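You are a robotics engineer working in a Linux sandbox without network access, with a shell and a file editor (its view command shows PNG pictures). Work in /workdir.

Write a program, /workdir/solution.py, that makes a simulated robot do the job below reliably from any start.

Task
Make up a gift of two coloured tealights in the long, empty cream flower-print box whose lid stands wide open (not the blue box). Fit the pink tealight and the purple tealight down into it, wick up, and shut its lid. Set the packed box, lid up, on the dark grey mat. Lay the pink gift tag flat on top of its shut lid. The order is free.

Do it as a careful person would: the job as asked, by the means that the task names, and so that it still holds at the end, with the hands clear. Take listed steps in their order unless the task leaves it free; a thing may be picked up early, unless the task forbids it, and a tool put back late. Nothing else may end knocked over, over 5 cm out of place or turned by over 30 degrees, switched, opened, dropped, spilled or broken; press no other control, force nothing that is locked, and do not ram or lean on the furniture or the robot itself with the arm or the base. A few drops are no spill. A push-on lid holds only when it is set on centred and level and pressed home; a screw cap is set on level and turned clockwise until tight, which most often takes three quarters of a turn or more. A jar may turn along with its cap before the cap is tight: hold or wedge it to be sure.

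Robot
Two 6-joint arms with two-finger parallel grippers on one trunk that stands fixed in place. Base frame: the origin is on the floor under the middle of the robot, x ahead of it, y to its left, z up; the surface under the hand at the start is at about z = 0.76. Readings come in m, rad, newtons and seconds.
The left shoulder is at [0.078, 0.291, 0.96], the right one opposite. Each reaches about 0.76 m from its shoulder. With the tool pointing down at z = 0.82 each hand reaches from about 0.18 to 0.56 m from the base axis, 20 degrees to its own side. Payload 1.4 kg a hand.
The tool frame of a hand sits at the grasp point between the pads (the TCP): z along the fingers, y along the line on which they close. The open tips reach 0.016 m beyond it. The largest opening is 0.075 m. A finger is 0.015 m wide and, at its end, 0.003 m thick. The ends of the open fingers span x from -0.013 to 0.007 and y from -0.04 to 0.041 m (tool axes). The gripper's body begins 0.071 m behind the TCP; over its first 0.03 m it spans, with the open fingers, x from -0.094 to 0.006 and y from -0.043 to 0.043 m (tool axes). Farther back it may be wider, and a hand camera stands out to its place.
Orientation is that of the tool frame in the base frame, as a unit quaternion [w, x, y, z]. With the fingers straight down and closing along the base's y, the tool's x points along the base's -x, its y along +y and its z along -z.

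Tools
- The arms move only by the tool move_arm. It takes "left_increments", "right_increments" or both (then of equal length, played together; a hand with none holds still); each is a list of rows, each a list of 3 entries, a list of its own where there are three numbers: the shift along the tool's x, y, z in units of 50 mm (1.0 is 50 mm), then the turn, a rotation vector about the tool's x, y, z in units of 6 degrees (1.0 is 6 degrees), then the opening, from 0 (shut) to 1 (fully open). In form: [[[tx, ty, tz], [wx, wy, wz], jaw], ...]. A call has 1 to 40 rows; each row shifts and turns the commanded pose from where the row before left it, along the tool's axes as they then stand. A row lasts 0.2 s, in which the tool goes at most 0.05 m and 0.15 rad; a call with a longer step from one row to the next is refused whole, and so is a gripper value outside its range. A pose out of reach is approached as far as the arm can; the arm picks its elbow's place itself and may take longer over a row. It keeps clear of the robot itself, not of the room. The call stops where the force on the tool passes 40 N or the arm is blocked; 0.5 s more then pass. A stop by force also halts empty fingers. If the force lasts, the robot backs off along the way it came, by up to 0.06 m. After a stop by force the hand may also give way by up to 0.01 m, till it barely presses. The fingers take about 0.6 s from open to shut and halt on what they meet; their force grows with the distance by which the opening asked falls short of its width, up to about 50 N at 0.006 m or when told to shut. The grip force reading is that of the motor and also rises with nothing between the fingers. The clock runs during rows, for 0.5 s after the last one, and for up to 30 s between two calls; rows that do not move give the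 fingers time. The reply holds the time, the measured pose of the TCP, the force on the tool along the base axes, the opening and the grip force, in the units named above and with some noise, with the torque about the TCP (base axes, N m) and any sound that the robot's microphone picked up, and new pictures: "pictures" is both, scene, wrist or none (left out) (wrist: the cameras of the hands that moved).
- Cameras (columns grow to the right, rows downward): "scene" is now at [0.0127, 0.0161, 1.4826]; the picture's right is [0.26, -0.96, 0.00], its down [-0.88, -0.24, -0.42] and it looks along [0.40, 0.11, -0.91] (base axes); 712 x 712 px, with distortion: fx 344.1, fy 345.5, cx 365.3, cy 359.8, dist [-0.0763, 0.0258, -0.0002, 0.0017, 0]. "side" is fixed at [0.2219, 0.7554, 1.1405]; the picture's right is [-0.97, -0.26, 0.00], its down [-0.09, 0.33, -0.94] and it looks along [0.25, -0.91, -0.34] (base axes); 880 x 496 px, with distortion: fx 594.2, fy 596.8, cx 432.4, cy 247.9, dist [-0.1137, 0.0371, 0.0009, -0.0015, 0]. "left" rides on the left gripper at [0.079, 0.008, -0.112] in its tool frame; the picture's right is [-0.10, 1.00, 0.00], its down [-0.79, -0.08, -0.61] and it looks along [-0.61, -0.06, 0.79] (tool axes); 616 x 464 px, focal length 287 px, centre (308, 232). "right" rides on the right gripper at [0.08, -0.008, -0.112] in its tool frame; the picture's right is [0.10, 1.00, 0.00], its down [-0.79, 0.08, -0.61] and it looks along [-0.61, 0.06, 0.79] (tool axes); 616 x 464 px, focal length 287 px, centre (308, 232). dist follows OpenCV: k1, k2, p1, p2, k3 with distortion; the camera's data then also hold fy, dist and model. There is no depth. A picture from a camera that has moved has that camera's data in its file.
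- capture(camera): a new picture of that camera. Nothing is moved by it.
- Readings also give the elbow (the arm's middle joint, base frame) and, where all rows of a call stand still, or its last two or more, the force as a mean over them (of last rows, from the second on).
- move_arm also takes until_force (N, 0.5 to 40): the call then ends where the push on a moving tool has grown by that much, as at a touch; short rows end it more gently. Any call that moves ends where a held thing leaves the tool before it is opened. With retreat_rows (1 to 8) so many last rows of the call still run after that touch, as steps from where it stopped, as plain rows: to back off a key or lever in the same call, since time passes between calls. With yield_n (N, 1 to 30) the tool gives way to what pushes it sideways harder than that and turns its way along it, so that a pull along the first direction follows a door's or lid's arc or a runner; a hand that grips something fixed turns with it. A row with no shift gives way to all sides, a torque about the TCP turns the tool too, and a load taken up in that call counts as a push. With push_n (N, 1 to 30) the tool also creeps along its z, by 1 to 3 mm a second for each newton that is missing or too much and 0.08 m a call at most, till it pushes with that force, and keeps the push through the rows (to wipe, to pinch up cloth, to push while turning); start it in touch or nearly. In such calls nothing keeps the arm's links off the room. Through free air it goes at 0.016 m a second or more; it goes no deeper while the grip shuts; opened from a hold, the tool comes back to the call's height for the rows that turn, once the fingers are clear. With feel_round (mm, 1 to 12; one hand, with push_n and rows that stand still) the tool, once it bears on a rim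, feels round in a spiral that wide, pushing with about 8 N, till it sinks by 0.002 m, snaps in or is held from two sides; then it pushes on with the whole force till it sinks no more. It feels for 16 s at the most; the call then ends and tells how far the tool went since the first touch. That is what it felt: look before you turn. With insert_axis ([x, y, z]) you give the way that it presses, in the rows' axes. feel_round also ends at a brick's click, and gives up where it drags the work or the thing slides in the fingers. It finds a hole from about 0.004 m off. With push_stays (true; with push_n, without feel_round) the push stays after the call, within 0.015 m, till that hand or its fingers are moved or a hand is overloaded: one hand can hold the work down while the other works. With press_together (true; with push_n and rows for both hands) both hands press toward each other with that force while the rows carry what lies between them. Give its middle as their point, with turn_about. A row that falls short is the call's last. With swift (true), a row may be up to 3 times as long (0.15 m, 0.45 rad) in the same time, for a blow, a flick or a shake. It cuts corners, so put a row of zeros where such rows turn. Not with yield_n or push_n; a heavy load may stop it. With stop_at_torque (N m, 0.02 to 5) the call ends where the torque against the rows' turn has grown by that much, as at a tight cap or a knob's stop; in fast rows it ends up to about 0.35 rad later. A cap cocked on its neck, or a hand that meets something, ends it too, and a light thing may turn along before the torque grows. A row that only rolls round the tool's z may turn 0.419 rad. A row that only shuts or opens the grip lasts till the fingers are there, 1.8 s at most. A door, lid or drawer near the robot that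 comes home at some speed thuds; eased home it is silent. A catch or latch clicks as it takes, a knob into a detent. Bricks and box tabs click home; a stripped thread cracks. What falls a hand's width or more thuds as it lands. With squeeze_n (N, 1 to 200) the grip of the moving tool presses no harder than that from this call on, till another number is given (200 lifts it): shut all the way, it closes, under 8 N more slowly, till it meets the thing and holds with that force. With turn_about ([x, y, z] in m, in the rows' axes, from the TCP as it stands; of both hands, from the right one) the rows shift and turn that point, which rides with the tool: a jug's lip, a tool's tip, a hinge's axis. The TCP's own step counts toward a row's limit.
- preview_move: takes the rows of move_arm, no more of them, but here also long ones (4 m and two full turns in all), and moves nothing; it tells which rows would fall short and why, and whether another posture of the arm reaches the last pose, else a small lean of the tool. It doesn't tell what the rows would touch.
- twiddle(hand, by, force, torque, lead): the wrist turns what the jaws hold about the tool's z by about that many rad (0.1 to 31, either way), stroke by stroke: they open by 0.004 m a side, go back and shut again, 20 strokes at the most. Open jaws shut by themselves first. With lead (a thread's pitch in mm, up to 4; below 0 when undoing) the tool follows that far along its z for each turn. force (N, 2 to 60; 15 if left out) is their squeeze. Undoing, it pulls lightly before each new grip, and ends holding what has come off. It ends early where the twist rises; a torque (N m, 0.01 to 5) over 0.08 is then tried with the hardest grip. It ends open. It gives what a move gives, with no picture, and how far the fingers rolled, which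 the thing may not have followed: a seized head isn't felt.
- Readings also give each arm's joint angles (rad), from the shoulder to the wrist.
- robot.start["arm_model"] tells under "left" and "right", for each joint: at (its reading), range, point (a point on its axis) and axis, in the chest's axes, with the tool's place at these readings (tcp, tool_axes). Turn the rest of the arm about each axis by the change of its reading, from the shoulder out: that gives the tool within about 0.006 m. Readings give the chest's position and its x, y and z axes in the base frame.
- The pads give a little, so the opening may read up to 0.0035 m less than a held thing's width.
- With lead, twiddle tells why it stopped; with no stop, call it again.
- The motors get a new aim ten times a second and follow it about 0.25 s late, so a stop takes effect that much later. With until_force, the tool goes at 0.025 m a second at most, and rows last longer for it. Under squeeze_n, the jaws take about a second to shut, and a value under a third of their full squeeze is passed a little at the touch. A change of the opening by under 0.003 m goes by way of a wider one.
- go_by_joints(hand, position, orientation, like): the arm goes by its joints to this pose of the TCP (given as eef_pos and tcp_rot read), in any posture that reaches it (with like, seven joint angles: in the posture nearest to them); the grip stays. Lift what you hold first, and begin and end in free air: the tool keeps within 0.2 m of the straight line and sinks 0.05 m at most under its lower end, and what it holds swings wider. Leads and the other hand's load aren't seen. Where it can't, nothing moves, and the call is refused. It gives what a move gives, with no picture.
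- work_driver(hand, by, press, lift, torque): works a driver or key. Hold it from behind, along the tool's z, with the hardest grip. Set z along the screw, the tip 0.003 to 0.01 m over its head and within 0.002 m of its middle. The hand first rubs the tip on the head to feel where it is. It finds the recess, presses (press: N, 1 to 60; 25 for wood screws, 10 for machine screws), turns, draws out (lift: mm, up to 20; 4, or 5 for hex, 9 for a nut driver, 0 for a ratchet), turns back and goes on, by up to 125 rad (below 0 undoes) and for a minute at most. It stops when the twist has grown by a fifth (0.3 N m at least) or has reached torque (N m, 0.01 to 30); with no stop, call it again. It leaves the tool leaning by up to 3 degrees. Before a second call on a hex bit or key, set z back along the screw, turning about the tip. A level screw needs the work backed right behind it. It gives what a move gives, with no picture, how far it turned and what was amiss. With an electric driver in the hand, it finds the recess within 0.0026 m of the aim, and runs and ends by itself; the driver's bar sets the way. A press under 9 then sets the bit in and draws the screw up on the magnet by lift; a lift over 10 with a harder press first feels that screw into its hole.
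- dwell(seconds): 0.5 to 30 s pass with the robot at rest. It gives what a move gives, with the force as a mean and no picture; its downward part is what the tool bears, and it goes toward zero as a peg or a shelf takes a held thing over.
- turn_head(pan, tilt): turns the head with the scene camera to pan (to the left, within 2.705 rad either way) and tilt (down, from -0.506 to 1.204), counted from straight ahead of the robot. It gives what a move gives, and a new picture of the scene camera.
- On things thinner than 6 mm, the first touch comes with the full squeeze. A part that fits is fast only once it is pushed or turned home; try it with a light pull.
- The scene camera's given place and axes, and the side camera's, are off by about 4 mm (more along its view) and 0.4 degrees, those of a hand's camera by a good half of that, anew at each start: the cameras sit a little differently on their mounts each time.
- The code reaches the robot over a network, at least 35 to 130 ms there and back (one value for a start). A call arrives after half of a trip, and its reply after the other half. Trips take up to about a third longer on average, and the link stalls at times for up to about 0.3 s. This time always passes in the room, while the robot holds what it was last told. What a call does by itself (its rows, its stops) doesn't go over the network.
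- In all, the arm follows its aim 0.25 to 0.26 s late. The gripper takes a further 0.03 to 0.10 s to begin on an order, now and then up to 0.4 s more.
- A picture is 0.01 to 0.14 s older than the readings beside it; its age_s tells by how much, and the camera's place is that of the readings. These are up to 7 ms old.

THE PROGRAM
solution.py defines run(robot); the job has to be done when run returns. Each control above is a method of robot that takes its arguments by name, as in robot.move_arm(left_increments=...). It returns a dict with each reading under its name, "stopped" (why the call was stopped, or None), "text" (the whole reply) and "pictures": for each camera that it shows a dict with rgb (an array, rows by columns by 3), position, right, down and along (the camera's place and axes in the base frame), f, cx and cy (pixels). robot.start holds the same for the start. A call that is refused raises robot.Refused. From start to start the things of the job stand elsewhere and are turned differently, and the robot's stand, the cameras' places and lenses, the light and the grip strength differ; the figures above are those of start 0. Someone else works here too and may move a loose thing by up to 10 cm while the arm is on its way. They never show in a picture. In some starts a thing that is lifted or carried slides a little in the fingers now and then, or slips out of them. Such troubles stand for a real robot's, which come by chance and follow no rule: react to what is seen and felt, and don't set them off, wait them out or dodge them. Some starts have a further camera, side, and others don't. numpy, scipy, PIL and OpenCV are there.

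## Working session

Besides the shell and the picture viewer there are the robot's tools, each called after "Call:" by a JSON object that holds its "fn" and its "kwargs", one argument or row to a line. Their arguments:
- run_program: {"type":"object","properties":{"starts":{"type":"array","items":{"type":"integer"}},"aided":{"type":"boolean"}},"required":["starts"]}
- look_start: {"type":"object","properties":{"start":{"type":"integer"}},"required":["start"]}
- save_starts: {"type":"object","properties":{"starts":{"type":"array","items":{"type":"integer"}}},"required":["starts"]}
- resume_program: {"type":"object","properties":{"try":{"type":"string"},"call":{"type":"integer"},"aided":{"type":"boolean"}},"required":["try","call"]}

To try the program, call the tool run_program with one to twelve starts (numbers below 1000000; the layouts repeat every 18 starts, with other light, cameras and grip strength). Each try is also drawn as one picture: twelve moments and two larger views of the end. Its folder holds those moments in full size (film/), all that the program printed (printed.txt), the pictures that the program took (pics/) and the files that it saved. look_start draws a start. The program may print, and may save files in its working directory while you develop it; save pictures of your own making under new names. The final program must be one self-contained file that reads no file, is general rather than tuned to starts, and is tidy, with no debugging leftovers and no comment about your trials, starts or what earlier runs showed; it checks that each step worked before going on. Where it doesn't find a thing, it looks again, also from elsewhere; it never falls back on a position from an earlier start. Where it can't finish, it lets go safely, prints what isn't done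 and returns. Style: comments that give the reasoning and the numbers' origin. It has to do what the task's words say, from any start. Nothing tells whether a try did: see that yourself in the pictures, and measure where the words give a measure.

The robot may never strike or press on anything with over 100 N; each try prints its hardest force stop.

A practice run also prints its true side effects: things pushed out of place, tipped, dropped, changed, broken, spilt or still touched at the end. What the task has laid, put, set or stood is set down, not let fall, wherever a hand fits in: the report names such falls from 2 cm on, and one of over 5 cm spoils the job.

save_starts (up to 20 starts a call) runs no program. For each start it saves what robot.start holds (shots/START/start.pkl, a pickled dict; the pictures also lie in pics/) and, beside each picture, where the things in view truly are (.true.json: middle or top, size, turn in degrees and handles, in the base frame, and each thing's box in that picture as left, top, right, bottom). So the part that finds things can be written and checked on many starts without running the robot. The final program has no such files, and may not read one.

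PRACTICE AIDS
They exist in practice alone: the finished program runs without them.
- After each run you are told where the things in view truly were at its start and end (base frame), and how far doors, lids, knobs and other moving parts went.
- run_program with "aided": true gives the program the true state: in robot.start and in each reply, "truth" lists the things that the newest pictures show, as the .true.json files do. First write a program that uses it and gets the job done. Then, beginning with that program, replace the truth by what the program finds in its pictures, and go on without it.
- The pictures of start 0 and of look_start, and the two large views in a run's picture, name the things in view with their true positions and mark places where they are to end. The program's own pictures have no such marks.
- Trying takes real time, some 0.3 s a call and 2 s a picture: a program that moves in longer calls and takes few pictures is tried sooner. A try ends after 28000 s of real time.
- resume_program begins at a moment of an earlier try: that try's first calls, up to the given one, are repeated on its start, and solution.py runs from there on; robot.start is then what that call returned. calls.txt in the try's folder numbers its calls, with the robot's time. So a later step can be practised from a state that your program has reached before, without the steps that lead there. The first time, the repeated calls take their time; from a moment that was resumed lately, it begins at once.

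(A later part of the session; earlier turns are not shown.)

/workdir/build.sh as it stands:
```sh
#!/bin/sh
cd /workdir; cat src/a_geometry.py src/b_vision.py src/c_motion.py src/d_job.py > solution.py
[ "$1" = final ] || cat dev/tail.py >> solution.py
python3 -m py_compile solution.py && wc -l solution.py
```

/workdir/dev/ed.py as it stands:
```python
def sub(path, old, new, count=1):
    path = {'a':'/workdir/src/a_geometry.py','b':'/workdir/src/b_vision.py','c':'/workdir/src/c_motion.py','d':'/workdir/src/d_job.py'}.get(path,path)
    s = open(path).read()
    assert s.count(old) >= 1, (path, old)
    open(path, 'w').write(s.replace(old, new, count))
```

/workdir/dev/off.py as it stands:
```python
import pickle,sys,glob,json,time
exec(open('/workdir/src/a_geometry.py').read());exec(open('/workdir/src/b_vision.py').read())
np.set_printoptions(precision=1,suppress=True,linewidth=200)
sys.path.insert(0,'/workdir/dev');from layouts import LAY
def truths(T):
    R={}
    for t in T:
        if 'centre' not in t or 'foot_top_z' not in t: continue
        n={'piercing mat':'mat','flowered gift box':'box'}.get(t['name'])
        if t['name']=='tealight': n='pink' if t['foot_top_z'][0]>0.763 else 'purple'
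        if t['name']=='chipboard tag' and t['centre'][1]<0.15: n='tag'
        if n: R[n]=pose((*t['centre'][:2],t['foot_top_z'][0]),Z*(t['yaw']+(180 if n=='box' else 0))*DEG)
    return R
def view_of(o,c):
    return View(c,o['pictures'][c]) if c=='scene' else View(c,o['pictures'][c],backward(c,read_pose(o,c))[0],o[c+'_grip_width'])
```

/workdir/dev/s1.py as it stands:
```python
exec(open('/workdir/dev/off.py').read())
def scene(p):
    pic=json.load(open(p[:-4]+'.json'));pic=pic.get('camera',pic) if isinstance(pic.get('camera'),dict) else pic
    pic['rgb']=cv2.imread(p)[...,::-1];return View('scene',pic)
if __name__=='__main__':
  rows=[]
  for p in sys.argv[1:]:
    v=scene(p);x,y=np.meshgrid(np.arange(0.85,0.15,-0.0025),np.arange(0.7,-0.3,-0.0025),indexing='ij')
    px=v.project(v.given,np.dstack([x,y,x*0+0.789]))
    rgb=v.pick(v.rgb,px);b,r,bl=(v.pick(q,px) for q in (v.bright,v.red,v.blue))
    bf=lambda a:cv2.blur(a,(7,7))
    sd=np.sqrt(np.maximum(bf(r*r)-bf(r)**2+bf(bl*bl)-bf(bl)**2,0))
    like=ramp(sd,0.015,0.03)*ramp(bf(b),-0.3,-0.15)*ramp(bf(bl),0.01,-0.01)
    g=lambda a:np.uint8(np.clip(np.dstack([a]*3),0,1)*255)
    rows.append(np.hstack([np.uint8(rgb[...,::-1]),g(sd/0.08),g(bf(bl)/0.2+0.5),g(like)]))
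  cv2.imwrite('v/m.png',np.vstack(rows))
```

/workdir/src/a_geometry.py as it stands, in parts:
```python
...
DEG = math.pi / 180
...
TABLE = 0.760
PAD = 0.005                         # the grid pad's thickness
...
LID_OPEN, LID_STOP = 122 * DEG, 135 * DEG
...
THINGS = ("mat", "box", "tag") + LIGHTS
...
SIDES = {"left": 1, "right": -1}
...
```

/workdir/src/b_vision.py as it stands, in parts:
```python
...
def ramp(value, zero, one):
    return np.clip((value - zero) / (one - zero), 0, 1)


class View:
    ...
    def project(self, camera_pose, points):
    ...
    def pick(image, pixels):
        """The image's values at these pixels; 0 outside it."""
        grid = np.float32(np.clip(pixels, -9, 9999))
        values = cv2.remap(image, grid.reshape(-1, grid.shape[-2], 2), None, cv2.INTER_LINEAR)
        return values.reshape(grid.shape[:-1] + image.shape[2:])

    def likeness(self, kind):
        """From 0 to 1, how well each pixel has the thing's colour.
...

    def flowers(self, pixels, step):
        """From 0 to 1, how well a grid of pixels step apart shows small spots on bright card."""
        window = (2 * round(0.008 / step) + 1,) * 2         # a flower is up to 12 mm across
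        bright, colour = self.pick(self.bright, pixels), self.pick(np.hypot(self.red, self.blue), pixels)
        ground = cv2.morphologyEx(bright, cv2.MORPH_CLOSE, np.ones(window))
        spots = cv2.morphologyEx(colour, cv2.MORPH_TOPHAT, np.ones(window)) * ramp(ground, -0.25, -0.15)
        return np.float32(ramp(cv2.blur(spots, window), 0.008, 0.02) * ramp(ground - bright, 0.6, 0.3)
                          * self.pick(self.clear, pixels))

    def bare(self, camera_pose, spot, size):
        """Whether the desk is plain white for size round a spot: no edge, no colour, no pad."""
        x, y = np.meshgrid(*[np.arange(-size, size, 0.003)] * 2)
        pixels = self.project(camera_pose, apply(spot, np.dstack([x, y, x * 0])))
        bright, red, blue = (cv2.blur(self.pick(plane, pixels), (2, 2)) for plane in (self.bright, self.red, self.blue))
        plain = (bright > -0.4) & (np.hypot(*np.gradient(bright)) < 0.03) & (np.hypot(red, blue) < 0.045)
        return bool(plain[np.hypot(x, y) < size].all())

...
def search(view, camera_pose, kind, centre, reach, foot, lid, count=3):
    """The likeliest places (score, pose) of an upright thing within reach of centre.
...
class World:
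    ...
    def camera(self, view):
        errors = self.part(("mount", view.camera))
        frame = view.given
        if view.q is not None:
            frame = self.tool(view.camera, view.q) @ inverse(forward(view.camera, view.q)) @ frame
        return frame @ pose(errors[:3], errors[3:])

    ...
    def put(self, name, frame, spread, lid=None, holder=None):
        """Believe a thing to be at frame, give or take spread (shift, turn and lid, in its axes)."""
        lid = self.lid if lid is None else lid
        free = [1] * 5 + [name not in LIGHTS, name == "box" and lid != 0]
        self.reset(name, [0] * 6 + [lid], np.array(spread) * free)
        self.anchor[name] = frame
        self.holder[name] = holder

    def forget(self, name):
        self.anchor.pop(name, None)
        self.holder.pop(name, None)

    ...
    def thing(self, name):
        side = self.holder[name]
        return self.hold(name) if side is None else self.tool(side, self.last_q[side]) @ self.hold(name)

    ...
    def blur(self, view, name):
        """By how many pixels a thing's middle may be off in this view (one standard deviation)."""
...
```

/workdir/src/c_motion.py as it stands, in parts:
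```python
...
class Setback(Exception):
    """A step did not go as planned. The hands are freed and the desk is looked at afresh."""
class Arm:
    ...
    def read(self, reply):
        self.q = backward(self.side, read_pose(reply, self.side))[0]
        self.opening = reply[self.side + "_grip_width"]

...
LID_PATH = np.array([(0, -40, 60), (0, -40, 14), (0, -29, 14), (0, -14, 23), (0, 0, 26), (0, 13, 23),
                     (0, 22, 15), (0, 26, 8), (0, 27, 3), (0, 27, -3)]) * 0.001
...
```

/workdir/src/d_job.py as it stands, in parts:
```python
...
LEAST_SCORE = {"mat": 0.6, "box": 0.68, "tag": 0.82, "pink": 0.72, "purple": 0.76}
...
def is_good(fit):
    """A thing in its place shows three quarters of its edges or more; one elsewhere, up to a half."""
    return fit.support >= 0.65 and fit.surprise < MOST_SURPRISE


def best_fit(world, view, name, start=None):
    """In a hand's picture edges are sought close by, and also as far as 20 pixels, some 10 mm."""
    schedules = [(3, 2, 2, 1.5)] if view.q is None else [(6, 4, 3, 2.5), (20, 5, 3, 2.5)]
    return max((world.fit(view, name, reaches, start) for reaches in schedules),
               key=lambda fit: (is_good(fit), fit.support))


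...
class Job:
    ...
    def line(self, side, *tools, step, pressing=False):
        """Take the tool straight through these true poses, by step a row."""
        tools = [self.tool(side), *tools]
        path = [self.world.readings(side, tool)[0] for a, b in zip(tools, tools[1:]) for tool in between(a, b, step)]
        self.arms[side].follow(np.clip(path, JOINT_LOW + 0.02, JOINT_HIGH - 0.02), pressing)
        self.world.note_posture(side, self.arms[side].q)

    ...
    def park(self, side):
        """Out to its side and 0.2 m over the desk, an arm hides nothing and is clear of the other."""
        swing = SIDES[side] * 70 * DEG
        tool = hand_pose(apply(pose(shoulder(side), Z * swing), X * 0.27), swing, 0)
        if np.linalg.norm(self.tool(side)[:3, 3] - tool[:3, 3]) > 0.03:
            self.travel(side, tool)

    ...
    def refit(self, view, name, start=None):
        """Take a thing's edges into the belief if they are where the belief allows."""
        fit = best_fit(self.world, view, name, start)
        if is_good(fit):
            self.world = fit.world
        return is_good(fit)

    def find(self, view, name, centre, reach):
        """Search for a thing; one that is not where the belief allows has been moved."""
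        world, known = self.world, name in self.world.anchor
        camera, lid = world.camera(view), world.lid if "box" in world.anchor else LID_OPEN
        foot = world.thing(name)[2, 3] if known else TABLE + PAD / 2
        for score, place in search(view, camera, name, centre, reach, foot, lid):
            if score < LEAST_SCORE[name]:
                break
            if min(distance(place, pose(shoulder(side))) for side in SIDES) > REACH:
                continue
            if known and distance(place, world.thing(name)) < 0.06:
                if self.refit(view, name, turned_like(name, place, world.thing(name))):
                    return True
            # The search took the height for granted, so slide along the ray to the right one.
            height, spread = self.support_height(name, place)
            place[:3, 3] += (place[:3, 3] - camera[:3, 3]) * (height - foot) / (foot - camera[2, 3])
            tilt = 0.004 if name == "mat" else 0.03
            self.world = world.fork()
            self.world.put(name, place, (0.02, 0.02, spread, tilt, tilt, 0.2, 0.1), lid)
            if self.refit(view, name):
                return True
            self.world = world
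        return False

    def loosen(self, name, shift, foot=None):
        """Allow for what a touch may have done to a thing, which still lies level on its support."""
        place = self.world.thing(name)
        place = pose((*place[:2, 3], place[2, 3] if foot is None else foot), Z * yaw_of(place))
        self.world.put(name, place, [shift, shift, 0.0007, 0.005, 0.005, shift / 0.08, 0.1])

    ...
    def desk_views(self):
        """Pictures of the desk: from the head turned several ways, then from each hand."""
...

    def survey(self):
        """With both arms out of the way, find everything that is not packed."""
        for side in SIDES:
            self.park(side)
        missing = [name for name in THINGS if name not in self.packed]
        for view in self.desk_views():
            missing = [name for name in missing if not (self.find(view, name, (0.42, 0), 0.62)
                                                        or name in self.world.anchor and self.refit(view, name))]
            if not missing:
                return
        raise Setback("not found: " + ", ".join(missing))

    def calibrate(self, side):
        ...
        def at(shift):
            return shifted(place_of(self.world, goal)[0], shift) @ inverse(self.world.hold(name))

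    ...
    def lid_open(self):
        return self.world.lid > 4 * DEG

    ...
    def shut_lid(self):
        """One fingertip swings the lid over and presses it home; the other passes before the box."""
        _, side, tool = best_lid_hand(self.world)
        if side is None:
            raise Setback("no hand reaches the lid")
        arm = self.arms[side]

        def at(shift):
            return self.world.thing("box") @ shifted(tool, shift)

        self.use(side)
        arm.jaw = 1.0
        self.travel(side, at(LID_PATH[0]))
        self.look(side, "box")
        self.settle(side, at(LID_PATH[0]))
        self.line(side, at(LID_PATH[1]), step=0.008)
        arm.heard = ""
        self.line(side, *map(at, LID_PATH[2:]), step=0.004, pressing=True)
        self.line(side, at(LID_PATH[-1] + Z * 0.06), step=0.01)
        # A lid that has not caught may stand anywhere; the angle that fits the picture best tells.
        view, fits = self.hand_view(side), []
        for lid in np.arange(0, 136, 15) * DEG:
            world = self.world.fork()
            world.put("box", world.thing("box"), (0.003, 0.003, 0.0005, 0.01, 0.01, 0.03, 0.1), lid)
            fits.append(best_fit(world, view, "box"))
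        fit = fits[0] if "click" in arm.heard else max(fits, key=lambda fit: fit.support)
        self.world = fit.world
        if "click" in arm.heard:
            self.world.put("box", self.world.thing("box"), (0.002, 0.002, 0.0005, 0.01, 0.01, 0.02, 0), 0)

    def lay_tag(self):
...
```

```bash
cd /workdir && cat > dev/s3.py <<'E'
exec(open('/workdir/dev/s1.py').read().split("if __name__")[0])
rows=[]
for p in sys.argv[1:]:
    v=scene(p);x,y=np.meshgrid(np.arange(0.55,0.12,-0.0012),np.arange(0.4,-0.1,-0.0012),indexing='ij')
    px=v.project(v.given,np.dstack([x,y,x*0+0.789]))
    g=lambda a:np.uint8(np.clip(np.dstack([a]*3),0,1)*255)
    rows.append(np.hstack([np.uint8(v.pick(v.rgb,px)[...,::-1]),g(v.pick(v.likeness('box'),px)),g(v.flowers(px,0.0012))]))
cv2.imwrite('v/m.png',np.vstack(rows))
E
python3 dev/s3.py runs/022_start0/pics/119_scene.png runs/022_start0/pics/156_scene.png runs/022_start4/pics/130_scene.png
```

```text
(no output)
```

View /workdir/v/m.png

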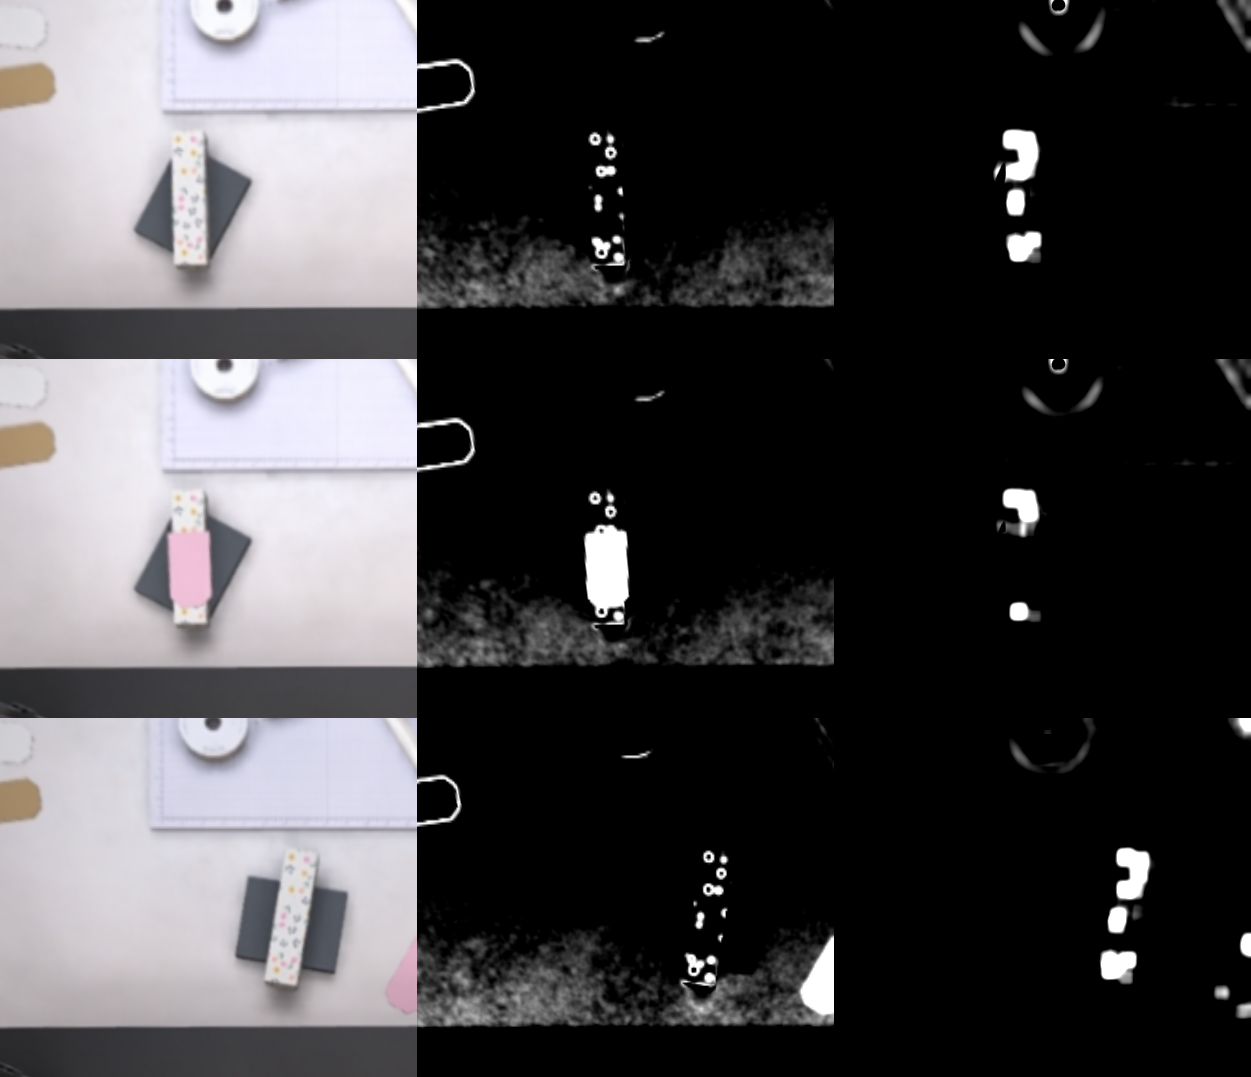

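```bash
cd /workdir && python3 - <<'E'
exec(open('/workdir/dev/ed.py').read())
s=open('src/b_vision.py').read()
a=s.index('    def flowers(self');b=s.index('    def bare(self')
s=s[:a]+'''    def flowers(self, pixels, step):
        """From 0 to 1, how well a grid of pixels step apart shows small spots on bright card."""
        window = (2 * round(0.007 / step) + 1,) * 2         # a flower is up to 12 mm across
        paleness = self.pick(self.bright - np.hypot(self.red, self.blue), pixels)
        ground = cv2.morphologyEx(paleness, cv2.MORPH_CLOSE, np.ones(window))
        spots = cv2.blur(np.minimum(ground - paleness, 0.2), window)
        return np.float32(ramp(spots, 0.025, 0.05) * ramp(ground, -0.25, -0.15) * self.pick(self.clear, pixels))

'''+s[b:]
open('src/b_vision.py','w').write(s)
E
python3 dev/s3.py runs/022_start0/pics/119_scene.png runs/022_start0/pics/156_scene.png runs/022_start4/pics/130_scene.png; cp v/m.png v/m1.png; python3 dev/s2.py runs/022_start0/pics/119_scene.png runs/022_start0/pics/156_scene.png runs/022_start4/pics/130_scene.png
```

```text
['0.82@0.312,0.175,4', '0.67@0.305,0.173,0', '0.64@0.310,0.182,12', '0.62@0.357,0.182,8']
['0.61@0.422,0.118,88', '0.60@0.422,0.130,88', '0.53@0.422,0.090,88', '0.53@0.422,0.107,88']
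['0.74@0.310,0.052,176', '0.67@0.318,0.048,168', '0.59@0.302,0.055,172', '0.58@0.422,0.143,88']
```

View /workdir/v/m.png

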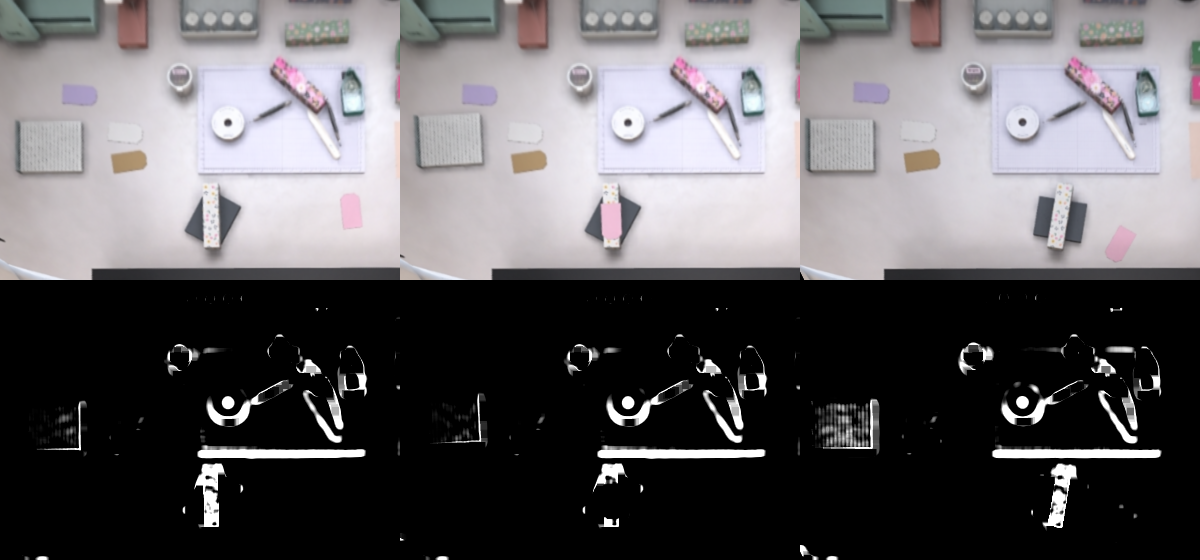

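```bash
cd /workdir && python3 - <<'E'
exec(open('/workdir/dev/ed.py').read())
sub('d','''        camera, lid = world.camera(view), world.lid if "box" in world.anchor else LID_OPEN
        foot = world.thing(name)[2, 3] if known else TABLE + PAD / 2
        for score, place in search(view, camera, name, centre, reach, foot, lid):
            if score < LEAST_SCORE[name]:
                break
''','''        camera, foot = world.camera(view), world.thing(name)[2, 3] if known else TABLE + PAD / 2
        # Mat and box may hide each other by half; close to their last place they have no rivals.
        least = LEAST_SCORE[name] * (0.55 if known and name in ("mat", "box") else 1)
        for score, place in search(view, camera, name, centre, reach, foot, world.lid):
            if score < least:
                break
''')
sub('d','''tilt, tilt, 0.2, 0.1), lid)''','''tilt, tilt, 0.2, 0.1))''')
sub('d','''    def survey(self):
        """With both arms out of the way, find everything that is not packed."""
        for side in SIDES:
            self.park(side)
        missing = [name for name in THINGS if name not in self.packed]
        for view in self.desk_views():
            missing = [name for name in missing if not (self.find(view, name, (0.42, 0), 0.62)
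                                                        or name in self.world.anchor and self.refit(view, name))]
            if not missing:
                return
        raise Setback("not found: " + ", ".join(missing))
''','''    def locate(self, view, name):
        """A known thing is where it was, or within the 10 cm by which someone may have moved it."""
        if name not in self.world.anchor:
            return self.find(view, name, (0.42, 0), 0.62)       # the whole desk
        fit = best_fit(self.world, view, name)
        doubtful = fit.support < 0.8 or not is_good(fit)
        return doubtful and self.find(view, name, self.world.thing(name)[:2, 3], 0.13) or self.refit(view, name)

    def survey(self):
        """With both arms out of the way, find everything that is not packed."""
        for side in SIDES:
            self.park(side)
        missing = [name for name in THINGS if name not in self.packed]
        for view in self.desk_views():
            for _ in range(2):      # a thing that is found explains what it hides of the others
                missing = [name for name in missing if not self.locate(view, name)]
            if not missing:
                return
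        for name in missing:
            self.world.forget(name)
        raise Setback("not found: " + ", ".join(missing))
''')
sub('d','''        self.line(side, *map(at, LID_PATH[2:]), step=0.004, pressing=True)
''','''        self.line(side, *map(at, LID_PATH[2:]), step=0.004, pressing=True)
        if "click" not in arm.heard:
            self.line(side, at(LID_PATH[-1] - Z * 0.004), step=0.002, pressing=True)
''')
sub('d','''        fit = fits[0] if "click" in arm.heard else max(fits, key=lambda fit: fit.support)
        self.world = fit.world
        if "click" in arm.heard:
            self.world.put("box", self.world.thing("box"), (0.002, 0.002, 0.0005, 0.01, 0.01, 0.02, 0), 0)
''','''        self.world = (fits[0] if "click" in arm.heard else max(fits, key=lambda fit: fit.support)).world
        self.loosen("box", 0.002)
''')
sub('d','''        return self.world.lid > 4 * DEG''','''        return self.world.lid != 0''')
E
./build.sh
```

```text
1536 solution.py
```

Call:
{"fn": "run_program", "kwargs": {
  "starts": [0,4,1,8],
  "aided": true
}}

```text
start 0: the program ran to its end; ended at 406 s after 138 calls; force stops 0; side effects: none; picture: runs/023_start0/film.png
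truly, at the start (base frame, m): tealight middle [0.5, -0.063, 0.772], turned -110.0 degrees; flowered gift box top [0.485, 0.055, 0.766], turned 99.0 degrees; tealight middle [0.516, 0.274, 0.767], turned -159.0 degrees; flowered gift box lid middle [0.455, 0.05, 0.805], turned to 120.2 degrees (shut 0.0, open 135.0); flowered gift box middle [0.485, 0.055, 0.774], turned 99.0 degrees; piercing mat top [0.312, 0.18, 0.769], turned 148.0 degrees; chipboard tag middle [0.333, -0.18, 0.761], turned 6.0 degrees; piercing mat middle [0.312, 0.18, 0.764], turned 152.0 degrees; peach paper sheet middle [0.495, -0.4, 0.76], its own corners [[0.417, -0.298, 0.761], [0.425, -0.508, 0.76], [0.573, -0.502, 0.76], [0.565, -0.293, 0.76]], 100% lying open; powdered tag middle [0.455, -0.625, 0.761], turned -85.0 degrees; ribbon middle [0.55, 0.137, 0.771], its own corners [[0.52, 0.152, 0.776], [0.52, 0.152, 0.767], [0.531, 0.107, 0.767], [0.53, 0.107, 0.776]], 13% lying open; peach ribbon spool middle [0.552, 0.137, 0.771], turned -90.0 degrees; chipboard tag middle [0.465, 0.4, 0.761], turned -82.0 degrees; grid pad middle [0.57, 0.002, 0.762], turned -90.0 degrees; paper piercer middle [0.582, 0.034, 0.77], turned -64.0 degrees; rubber stamp middle [0.63, -0.44, 0.773], turned -80.0 degrees
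truly, at the end (base frame, m): tealight middle [0.5, -0.049, 0.772], turned 161.0 degrees; flowered gift box top [0.31, 0.182, 0.77], turned 3.0 degrees; tealight middle [0.516, 0.274, 0.767], turned -159.0 degrees; flowered gift box lid middle [0.308, 0.214, 0.808], turned to 126.0 degrees (shut 0.0, open 135.0); flowered gift box middle [0.31, 0.182, 0.778], turned 3.0 degrees; piercing mat top [0.312, 0.18, 0.769], turned 148.0 degrees; chipboard tag middle [0.333, -0.18, 0.761], turned 6.0 degrees; powdered tag middle [0.455, -0.625, 0.761], turned -85.0 degrees; chipboard tag middle [0.465, 0.4, 0.761], turned -82.0 degrees; score board middle [0.5, 0.604, 0.767], turned -90.0 degrees; peach paper sheet middle [0.495, -0.4, 0.76], its own corners [[0.417, -0.298, 0.761], [0.425, -0.508, 0.76], [0.573, -0.502, 0.76], [0.565, -0.293, 0.76]], 100% lying open; heat tile middle [0.5, -0.76, 0.763], turned -90.0 degrees
truly, parts that move: flowered gift box lid turns from 0 (shut) to 135 (open) degrees: 120.2 at the start, 120.2 to 126 on the way, 126 at the end; green gift box lid turns from 0 (shut) to 135 (open) degrees: -0 at the start, -0 to -0 on the way, -0 at the end
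Looking afresh: the box is not where it was
Looking afresh: the box is not where it was
Looking afresh: the box is not where it was
Looking afresh: the box is not where it was
Not done: packing the pink tealight; packing the purple tealight; shutting the lid; laying the tag on the lid

start 4: the program ran to its end; ended at 323 s after 118 calls; force stops 0; side effects: none; picture: runs/023_start4/film.png
truly, at the start (base frame, m): tealight middle [0.469, -0.071, 0.772], turned -54.0 degrees; flowered gift box top [0.485, 0.055, 0.766], turned 99.0 degrees; tealight middle [0.549, 0.249, 0.767], turned -168.0 degrees; flowered gift box lid middle [0.455, 0.05, 0.805], turned to 120.2 degrees (shut 0.0, open 135.0); flowered gift box middle [0.485, 0.055, 0.774], turned 99.0 degrees; piercing mat top [0.31, 0.044, 0.769], turned 77.0 degrees; chipboard tag middle [0.246, -0.11, 0.761], turned 150.0 degrees; piercing mat middle [0.31, 0.044, 0.764], turned 80.0 degrees; peach paper sheet middle [0.495, -0.4, 0.76], its own corners [[0.417, -0.298, 0.761], [0.425, -0.508, 0.76], [0.573, -0.502, 0.76], [0.565, -0.292, 0.76]], 100% lying open; ribbon middle [0.55, 0.137, 0.771], its own corners [[0.52, 0.152, 0.776], [0.52, 0.152, 0.767], [0.531, 0.107, 0.767], [0.53, 0.107, 0.776]], 13% lying open; peach ribbon spool middle [0.552, 0.137, 0.771], turned -90.0 degrees; powdered tag middle [0.455, -0.625, 0.761], turned -85.0 degrees; chipboard tag middle [0.465, 0.4, 0.761], turned -82.0 degrees; grid pad middle [0.57, 0.002, 0.762], turned -90.0 degrees; paper piercer middle [0.582, 0.034, 0.77], turned -64.0 degrees; rubber stamp middle [0.63, -0.44, 0.773], turned -80.0 degrees
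truly, at the end (base frame, m): tealight middle [0.281, 0.039, 0.777], turned -7.0 degrees; flowered gift box top [0.311, 0.042, 0.77], turned 4.0 degrees; tealight middle [0.347, 0.044, 0.777], turned 96.0 degrees; flowered gift box lid middle [0.312, 0.04, 0.788], turned to -0.0 degrees (shut 0.0, open 135.0); flowered gift box middle [0.311, 0.042, 0.778], turned 4.0 degrees; piercing mat top [0.31, 0.044, 0.769], turned 76.0 degrees; chipboard tag middle [0.313, 0.044, 0.79], turned -176.0 degrees; powdered tag middle [0.455, -0.625, 0.761], turned -85.0 degrees; chipboard tag middle [0.465, 0.4, 0.761], turned -82.0 degrees; score board middle [0.5, 0.604, 0.767], turned -90.0 degrees; peach paper sheet middle [0.495, -0.4, 0.76], its own corners [[0.417, -0.298, 0.761], [0.425, -0.508, 0.76], [0.573, -0.502, 0.76], [0.565, -0.292, 0.76]], 100% lying open
truly, parts that move: flowered gift box lid turns from 0 (shut) to 135 (open) degrees: 120.2 at the start, -0 to 132.8 on the way, -0 at the end; punch lever turns from 0 (shut) to 20 (open) degrees: -0 at the start, -0 to -0 on the way, -0 at the end
Looking afresh: the purple is not where it was
Looking afresh: the box is not where it was
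The gift is made up.

start 1: the program ran to its end; ended at 169 s after 54 calls; force stops 0; side effects: none; picture: runs/023_start1/film.png
truly, at the start (base frame, m): tealight middle [0.505, -0.08, 0.772], turned -81.0 degrees; flowered gift box top [0.508, 0.047, 0.766], turned 79.0 degrees; tealight middle [0.565, 0.287, 0.767], turned 112.0 degrees; flowered gift box lid middle [0.478, 0.053, 0.805], turned to 120.9 degrees (shut 0.0, open 135.0); flowered gift box middle [0.508, 0.047, 0.774], turned 79.0 degrees; piercing mat top [0.303, 0.227, 0.769], turned 165.0 degrees; chipboard tag middle [0.313, -0.185, 0.761], turned -28.0 degrees; piercing mat middle [0.303, 0.227, 0.764], turned 169.0 degrees; chipboard tag middle [0.515, 0.4, 0.761], turned -82.0 degrees; ribbon middle [0.6, 0.137, 0.771], its own corners [[0.57, 0.152, 0.776], [0.57, 0.152, 0.767], [0.581, 0.107, 0.767], [0.58, 0.107, 0.776]], 13% lying open; peach ribbon spool middle [0.602, 0.137, 0.771], turned -90.0 degrees; peach paper sheet middle [0.545, -0.4, 0.76], its own corners [[0.467, -0.298, 0.761], [0.475, -0.508, 0.76], [0.623, -0.502, 0.76], [0.615, -0.293, 0.76]], 100% lying open; powdered tag middle [0.505, -0.625, 0.761], turned -85.0 degrees; chipboard tag middle [0.59, 0.41, 0.761], turned -96.0 degrees; paper piercer middle [0.632, 0.034, 0.77], turned -64.0 degrees; grid pad middle [0.62, 0.002, 0.762], turned -90.0 degrees
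truly, at the end (base frame, m): tealight middle [0.505, -0.08, 0.772], turned -81.0 degrees; flowered gift box top [0.302, 0.228, 0.77], turned 19.0 degrees; tealight middle [0.565, 0.287, 0.767], turned 112.0 degrees; flowered gift box lid middle [0.292, 0.257, 0.808], turned to 121.6 degrees (shut 0.0, open 135.0); flowered gift box middle [0.302, 0.228, 0.778], turned 19.0 degrees; piercing mat top [0.303, 0.227, 0.769], turned 165.0 degrees; chipboard tag middle [0.313, -0.185, 0.761], turned -28.0 degrees; powdered tag middle [0.505, -0.625, 0.761], turned -85.0 degrees; piercing mat middle [0.303, 0.227, 0.764], turned 169.0 degrees
truly, parts that move: flowered gift box lid turns from 0 (shut) to 135 (open) degrees: 120.9 at the start, 120.9 to 121.6 on the way, 121.6 at the end
Looking afresh: the pink is not where it was
Looking afresh: the pink is not where it was
Looking afresh: the pink is not where it was
Looking afresh: the pink is not where it was
Not done: packing the pink tealight; packing the purple tealight; shutting the lid; laying the tag on the lid

start 8: the program ran to its end; ended at 249 s after 72 calls; force stops 0; side effects: grid pad was pushed out of place; peach ribbon was pushed out of place; picture: runs/023_start8/film.png
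truly, at the start (base frame, m): tealight middle [0.449, 0.194, 0.772], turned -36.0 degrees; flowered gift box top [0.375, 0.311, 0.766], turned 144.0 degrees; tealight middle [0.249, 0.53, 0.767], turned 150.0 degrees; flowered gift box lid middle [0.357, 0.287, 0.805], turned to 120.2 degrees (shut 0.0, open 135.0); flowered gift box middle [0.375, 0.311, 0.774], turned 144.0 degrees; piercing mat top [0.201, 0.124, 0.769], turned 57.0 degrees; chipboard tag middle [0.302, -0.046, 0.761], turned -17.0 degrees; piercing mat middle [0.201, 0.124, 0.764], turned 61.0 degrees; ribbon middle [0.363, 0.415, 0.771], its own corners [[0.331, 0.404, 0.776], [0.331, 0.404, 0.767], [0.37, 0.38, 0.767], [0.37, 0.38, 0.776]], 13% lying open; peach ribbon spool middle [0.364, 0.417, 0.771], turned -45.0 degrees; bead pot lid middle [0.355, 0.578, 0.784], turned -45.0 degrees; bead pot middle [0.357, 0.58, 0.773], turned -45.0 degrees; chipboard tag middle [0.117, 0.541, 0.761], turned -37.0 degrees; paper piercer middle [0.458, 0.365, 0.77], turned -19.0 degrees; chipboard tag middle [0.163, 0.601, 0.761], turned -51.0 degrees; grid pad middle [0.472, 0.334, 0.762], turned -45.0 degrees
truly, at the end (base frame, m): tealight middle [0.513, 0.236, 0.772], turned -36.0 degrees; flowered gift box top [0.364, 0.324, 0.761], turned 135.0 degrees; tealight middle [0.249, 0.53, 0.767], turned 150.0 degrees; flowered gift box lid middle [0.348, 0.308, 0.802], turned to 99.9 degrees (shut 0.0, open 135.0); flowered gift box middle [0.364, 0.324, 0.769], turned 135.0 degrees; piercing mat top [0.201, 0.125, 0.769], turned 57.0 degrees; chipboard tag middle [0.302, -0.046, 0.761], turned -17.0 degrees; chipboard tag middle [0.117, 0.541, 0.761], turned -37.0 degrees; chipboard tag middle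 [0.163, 0.601, 0.761], turned -51.0 degrees; bead pot lid middle [0.355, 0.578, 0.784], turned -45.0 degrees; chipboard tag middle [0.148, 0.757, 0.761], turned -49.0 degrees; bead pot middle [0.357, 0.58, 0.773], turned -45.0 degrees; score board middle [-0.003, 0.71, 0.767], turned -45.0 degrees; ribbon middle [0.425, 0.455, 0.771], its own corners [[0.395, 0.444, 0.776], [0.395, 0.444, 0.767], [0.434, 0.421, 0.767], [0.434, 0.42, 0.776]], 14% lying open; peach ribbon spool middle [0.427, 0.457, 0.771], turned -44.0 degrees; punch lever middle [0.388, 0.791, 0.834], turned to -0.0 degrees (shut 0.0, open 20.0)
truly, parts that move: flowered gift box lid turns from 0 (shut) to 135 (open) degrees: 120.2 at the start, 99.4 to 126.4 on the way, 99.9 at the end; punch lever turns from 0 (shut) to 20 (open) degrees: -0 at the start, -0 to -0 on the way, -0 at the end
Looking afresh: the box is not seen in the hand
Looking afresh: the box is not seen in the hand
Looking afresh: the box is not where it was
Looking afresh: the box is not where it was
Not done: setting the box on the mat; packing the pink tealight; packing the purple tealight; shutting the lid; laying the tag on the lid
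```

```bash
cd /workdir && sed -n '/== set_box/,$p' runs/023_start0/out.txt | cut -c1-200 | head -90
```

```text
== set_box [] call 21 t=88
== take left box lean 15 at [-80.5  -1.7  22.5] call 21
   22 line l to [468.4 133.1 847.1] err [-1.9  3.2 -2.3] rot [-0.   0.1 -0.2] f [-0.8, 1.3, 2.5] w 0.0215
      fit 23 left pink 1.00/11 s1 d [ 0.3 -0.1 -0.2] at [498.4 -64.3 763.4] tilt 0.8 truth-est [1.6 1.3 1.6] tilt 0
      fit 23 left purple 1.00/32 s0 d [ 0.2  0.1 -0. ] at [513.6 273.6 758.9] tilt 0.8 truth-est [2.4 0.4 1.1] tilt 0
      fit 23 left box 0.89/176 s1 d [ 0.3 -0.1 -0.1] at [483.1  53.8 764.5] tilt 0.2 yaw -81.1 lid 121 truth-est [1.9 1.2 0.5] tilt 0
   24 line l to [469.  133.1 809. ] err [ 1.2  1.6 -1.8] rot [0.3 0.2 0.3] f [0.9, 0.7, 1.4] w 0.0215
      fit 25 left purple 1.00/32 s1 d [ 0.1  0.  -0. ] at [514.1 273.7 758.9] tilt 0.7 truth-est [1.9 0.3 1.1] tilt 0
      fit 25 left box 0.91/143 s3 d [ 0.1  0.1 -0. ] at [483.4  54.  764.5] tilt 0.3 yaw -81.2 lid 121 truth-est [1.6 1.  0.5] tilt 0
   26 line l to [469.4 133.3 786.8] err [-1.1 -0.1 -0.4] rot [ 0.  -0.1 -0.2] f [2.3, -0.7, 1.1] w 0.0215
   27 grip (0,) -> 0.0005 moved [-1.3 -0.1 -2.5] f [-2.3, 1.7, 0.1]
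   28 line l to [469.4 133.3 820.8] err [-0.8 -0.5 -2.3] rot [0.1 0.6 0.1] f [-0.7, 0.3, -2.3] w 0.0005
      fit 29 left box 0.99/79 s0 d [ 0.3  0.1 -1. ] at [485.8  54.  798.1] tilt 0.4 yaw -80.6 lid 120 truth-est [0.2 1.  0.9] tilt 0
      fit 29 left purple 1.00/32 s1 d [ 0. -0. -0.] at [514.4 274.1 758.9] tilt 0.8 truth-est [ 1.6 -0.1  1.1] tilt 0
== put left box call 29
   31 line l to [390.1 186.7 819.2] err [ 2.8 -1.   0.8] rot [ 0.3 -0.7 -0. ] f [3.7, -1.2, -0.9] w 0.0005
      fit 32 left box 0.96/79 s0 d [ 0.1  0.9 -0.2] at [312.9 179.8 798.7] tilt 0.3 yaw -178.5 lid 120 truth-est [3.1 2.2 1.3] tilt 1
      fit 32 left mat 1.00/57 s1 d [-0.  -0.1  0. ] at [309.6 179.6 760. ] tilt 0.1 yaw 151.9 truth-est [ 2.4  0.4 -0. ] tilt 0
   33 line l to [389.8 186.1 799.8] err [-1.7  0.7  0.8] rot [-0.2  0.2  0. ] f [-1.0, 0.1, 1.1] w 0.0005
      fit 34 left box 0.95/79 s0 d [ 0.1 -0.1 -0.6] at [308.  180.2 779.6] tilt 0.4 yaw -178.1 lid 120 truth-est [3.  1.8 2.4] tilt 0
      fit 34 left mat 1.00/49 s0 d [-0.  0. -0.] at [309.6 179.7 760. ] tilt 0.1 yaw 151.9 truth-est [ 2.4  0.3 -0. ] tilt 0
   35 line l to [389.7 186.3 800.3] err [-0.  -0.6 -0.7] rot [-0.1 -0.1  0.1] f [-1.2, 1.6, -0.1] w 0.0005
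   36 line l to [389.7 186.3 789.3] err [-0.  -0.1 -1.5] rot [ 0.1 -0.1 -0.3] f [0.6, 0.2, 1.2] w 0.0005
== release ['left'] call 36 t=124
   37 grip (0.018,) -> 0.0183 moved [ 0.4  0.1 -0.5] f [-2.0, 0.7, 1.0]
   38 line l to [390.1 186.2 837.2] err [ 0.7 -0.4 -1.4] rot [-0.1  0.1 -0. ] f [0.5, -1.0, -3.8] w 0.0183
== survey [] call 38 t=128
   40 line l to [152.3 553.7 976. ] err [ 0.9 -0.1  3.2] rot [-0.  -0.1 -0.3] f [0.3, 0.2, -1.8] w 0.0183
      fit 41 scene mat 0.84/64 s0 d [0. 0. 0.] at [309.6 179.7 760. ] tilt 0.0 yaw 151.9 
      fit 41 scene mat 0.84/64 s0 d [0. 0. 0.] at [309.6 179.7 760. ] tilt 0.0 yaw 151.9 
      fit 41 scene box 0.67/245 s1 d [-0.3  0.6  0. ] at [309.3 180.5 769.1] tilt 0.0 yaw -177.6 lid 126 truth-est [ 0.7  1.5 -0.1] tilt 0
      search box 0.56@0.307,0.181 0.43@0.259,0.180 0.37@0.254,0.163
      fit 41 scene box* 0.35/163 s6 d [1.8 2.9 0.1] at [311.3 182.9 769.2] tilt 0.0 yaw -177.9 lid 131 truth-est [-1.3 -0.9 -0.2] tilt 0 BAD
      fit 41 scene box 0.75/163 s0 d [-0.  -0.5 -0.1] at [306.6 181.  768.9] tilt 0.4 yaw 2.5 lid 117 truth-est [3.4 1.  0.1] tilt 0
      fit 41 scene tag 1.00/44 s0 d [-0.  0.  0.] at [ 331.3 -181.4  759.5] tilt 0.9 yaw 6.0 truth-est [1.7 1.4 0.5] tilt 0
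      fit 41 scene tag 1.00/44 s0 d [-0.  0.  0.] at [ 331.3 -181.4  759.5] tilt 0.9 yaw 6.0 truth-est [1.7 1.4 0.5] tilt 0
      fit 41 scene pink 1.00/32 s0 d [-0.1  0.   0. ] at [499.1 -64.4 763.5] tilt 0.9 truth-est [0.9 1.4 1.5] tilt 0
      fit 41 scene pink 1.00/32 s0 d [-0.1  0.   0. ] at [499.1 -64.4 763.5] tilt 0.9 truth-est [0.9 1.4 1.5] tilt 0
      fit 41 scene purple 1.00/32 s0 d [-0. -0.  0.] at [514.3 273.8 758.9] tilt 0.8 truth-est [1.7 0.2 1.1] tilt 0
      fit 41 scene purple 1.00/32 s0 d [-0. -0.  0.] at [514.3 273.8 758.9] tilt 0.8 truth-est [1.7 0.2 1.1] tilt 0
== pack ['pink'] call 41 t=139
== take right pink lean 20 at [-4.  0. 22.] call 41
   42 line r to [495.3 -66.2 845.5] err [ 2.6  1.  -1.3] rot [ 0.5  0.4 -0.6] f [-0.6, -0.2, 2.2] w 0.0544
      fit 43 right purple 1.00/32 s1 d [-0.1 -0.1 -0. ] at [514.2 273.7 758.8] tilt 0.9 truth-est [1.8 0.3 1.2] tilt 0
      fit 43 right pink 1.00/32 s1 d [-0.4 -0.3 -0. ] at [498.6 -64.7 763.4] tilt 0.7 truth-est [1.4 1.7 1.6] tilt 0
   44 line r to [494.8 -66.6 807.4] err [-1.4 -1.2 -3.5] rot [-0.1  0.4  0.1] f [0.6, 0.0, 1.8] w 0.0544
      fit 45 right purple 1.00/19 s1 d [-0.  -0.1  0. ] at [514.1 273.4 758.9] tilt 1.1 truth-est [1.9 0.6 1.1] tilt 0
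      fit 45 right pink 1.00/26 s1 d [ 0.  -0.1 -0. ] at [498.5 -64.8 763.4] tilt 0.5 truth-est [1.5 1.8 1.6] tilt 0
   46 line r to [494.9 -66.6 807.4] err [ 0.4  0.4 -1. ] rot [-0.3 -0.2  0.2] f [5.3, 3.5, 0.4] w 0.0544
   47 line r to [494.9 -66.6 785.4] err [ 0.8 -0.4  0.4] rot [ 0.  -0.1 -0. ] f [1.4, 1.3, 2.0] w 0.0544
   48 grip (0,) -> 0.035 moved [-1.2 -0.9 -2.8] f [-3.2, -1.3, 1.6]
   49 line r to [494.9 -66.6 819.4] err [-0.8 -1.5 -6.7] rot [-0.2  0.9 -0. ] f [1.4, 0.9, -3.6] w 0.035
      fit 50 right pink 1.00/32 s4 d [-0.2 -0.7 -0.1] at [498.2 -66.3 792.8] tilt 3.6 truth-est [0.8 2.3 0.2] tilt 1
      fit 50 right purple 1.00/22 s2 d [ 0. -0. -0.] at [514.2 273.4 758.9] tilt 1.2 truth-est [1.8 0.6 1.1] tilt 0
== put right pink call 50
   51 line r to [327.8 197.8 840.2] err [ 1.9 -2.   2.9] rot [ 0.3 -0.3 -0.3] f [-2.4, -9.3, 0.7] w 0.035
      fit 52 right pink 1.00/32 s3 d [ 0.4  0.5 -0.4] at [339.8 202.2 825.7] tilt 30.2 truth-est [ -0.8  -2.2 -10.7] tilt 29
      fit 52 right mat 0.74/39 s0 d [-0. -0. -0.] at [309.4 179.6 760. ] tilt 0.0 yaw 151.9 truth-est [ 2.6  0.4 -0. ] tilt 0
      fit 52 right purple 1.00/32 s1 d [-0.1  0.1  0.1] at [514.2 273.5 759. ] tilt 1.1 truth-est [1.8 0.5 1. ] tilt 0
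      fit 52 right box 0.68/167 s3 d [-0.   1.   0.3] at [306.4 182.  769.3] tilt 1.1 yaw 2.5 lid 117 truth-est [ 3.6  0.  -0.3] tilt 0
   53 line r to [328.5 178.2 823.6] err [-2.7  1.1 -0.8] rot [-0.3 -0.3  0.2] f [1.2, 2.5, 0.7] w 0.035
      fit 54 right pink 1.00/32 s2 d [ 0.5  0.8 -0.2] at [336.1 185.9 804.7] tilt 29.2 truth-est [-4.1 -1.9 -9.7] tilt 27
      fit 54 right mat 0.93/45 s9 d [ 0.1 -0.1  0. ] at [309.5 179.6 759.9] tilt 0.1 yaw 151.8 truth-est [2.5 0.4 0.1] tilt 0
      fit 54 right purple 1.00/32 s2 d [ 0.1 -0.1 -0. ] at [514.4 273.7 758.9] tilt 1.2 truth-est [1.6 0.3 1.1] tilt 0
      fit 54 right box 0.38/112 s0 d [ 0.   0.1 -0.2] at [306.5 182.1 768.9] tilt 1.3 yaw 2.4 lid 116 truth-est [ 3.5 -0.1  0.1] tilt 0 BAD
      fit 54 right box 0.39/110 s0 d [ 0.  -0.5 -0. ] at [306.5 181.6 769.1] tilt 0.0 yaw 2.5 lid 120 truth-est [ 3.5  0.4 -0.1] tilt 0 BAD
PRINT Looking afresh: the box is not where it was
   55 grip (0,) -> 0.035 moved [-0.  -0.1 -0.1] f [1.1, 1.8, 1.2]
   57 line r to [492.6 -64.2 814.2] err [-1.3 -0.9 -2. ] rot [-0.   0.2 -0.1] f [1.0, 1.4, 0.0] w 0.035
   58 line r to [492.6 -64.2 783.2] err [1.2 0.6 3.4] rot [ 0.3 -0.2 -0.2] f [-0.7, 0.4, 1.2] w 0.035
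== release ['right'] call 58 t=187
   59 grip (0.0465,) -> 0.0468 moved [ 0.3 -0.2 -1.3] f [0.0, 0.3, 1.6]
   60 line r to [476.4 -65.3 832.1] err [ 1.7 -0.6 -0.7] rot [-0.1  0.2  0.1] f [6.9, 2.8, -1.0] w 0.0468
== survey [] call 60 t=191
   61 line r to [ 152.3 -553.7  976. ] err [-0.4  1.9 -1.5] rot [ 0.3 -0.2  0.2] f [1.2, -4.1, 1.3] w 0.0468
      fit 62 scene mat 0.63/84 s0 d [-0. -0. -0.] at [309.5 179.6 759.9] tilt 0.0 yaw 151.8  BAD
      search mat 0.41@0.308,0.180 0.37@0.329,0.180 0.35@0.308,0.114
      fit 62 scene mat* 0.63/86 s0 d [-0. -0. -0.] at [309.5 179.6 759.9] tilt 0.0 yaw 151.8  BAD
      fit 62 scene mat 0.63/86 s0 d [1.5 0.  0. ] at [309.4 179.6 760. ] tilt 0.0 yaw 151.9  BAD
      fit 62 scene mat* 0.51/83 s1 d [-0.1 -0.1  0. ] at [309.4 179.6 759.9] tilt 0.0 yaw 151.8  BAD
      fit 62 scene mat 0.58/83 s0 d [-1.9  4.2 -0. ] at [327.  183.8 760. ] tilt 0.0 yaw 61.4  BAD
      fit 62 scene mat 0.04/78 s0 d [-1.1 -0.1 -0. ] at [306.8 113.6 760. ] tilt 0.0 yaw 2.0  BAD
      fit 62 scene mat 0.63/84 s0 d [-0. -0. -0.] at [309.5 179.6 759.9] tilt 0.0 yaw 151.8  BAD
      fit 62 scene box 0.76/161 s0 d [-0.1 -0.8 -0. ] at [306.4 181.2 769.1] tilt 0.0 yaw 2.4 lid 116 truth-est [ 3.6  0.8 -0.1] tilt 0
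      search box 0.58@0.305,0.182 0.44@0.258,0.179 0.40@0.296,0.182
      fit 62 scene box* 0.75/162 s0 d [-0.  -0.8 -0. ] at [306.4 181.3 769.1] tilt 0.0 yaw 2.5 lid 116 truth-est [ 3.6  0.7 -0.1] tilt 0
      fit 62 scene tag 1.00/44 s0 d [ 0. -0.  0.] at [ 330.7 -181.5  759.6] tilt 0.9 yaw 6.0 truth-est [2.3 1.5 0.4] tilt 0
      fit 62 scene tag 1.00/44 s0 d [ 0. -0.  0.] at [ 330.7 -181.5  759.6] tilt 0.9 yaw 6.0 truth-est [2.3 1.5 0.4] tilt 0
      fit 62 scene pink 1.00/32 s1 d [-0.9  2.6 -0. ] at [498.9 -61.4 763.3] tilt 0.0 truth-est [1.1 2.4 1.7] tilt 0
      fit 62 scene pink 1.00/32 s1 d [-0.9  2.6 -0. ] at [498.9 -61.4 763.3] tilt 0.0 truth-est [1.1 2.4 1.7] tilt 0
```

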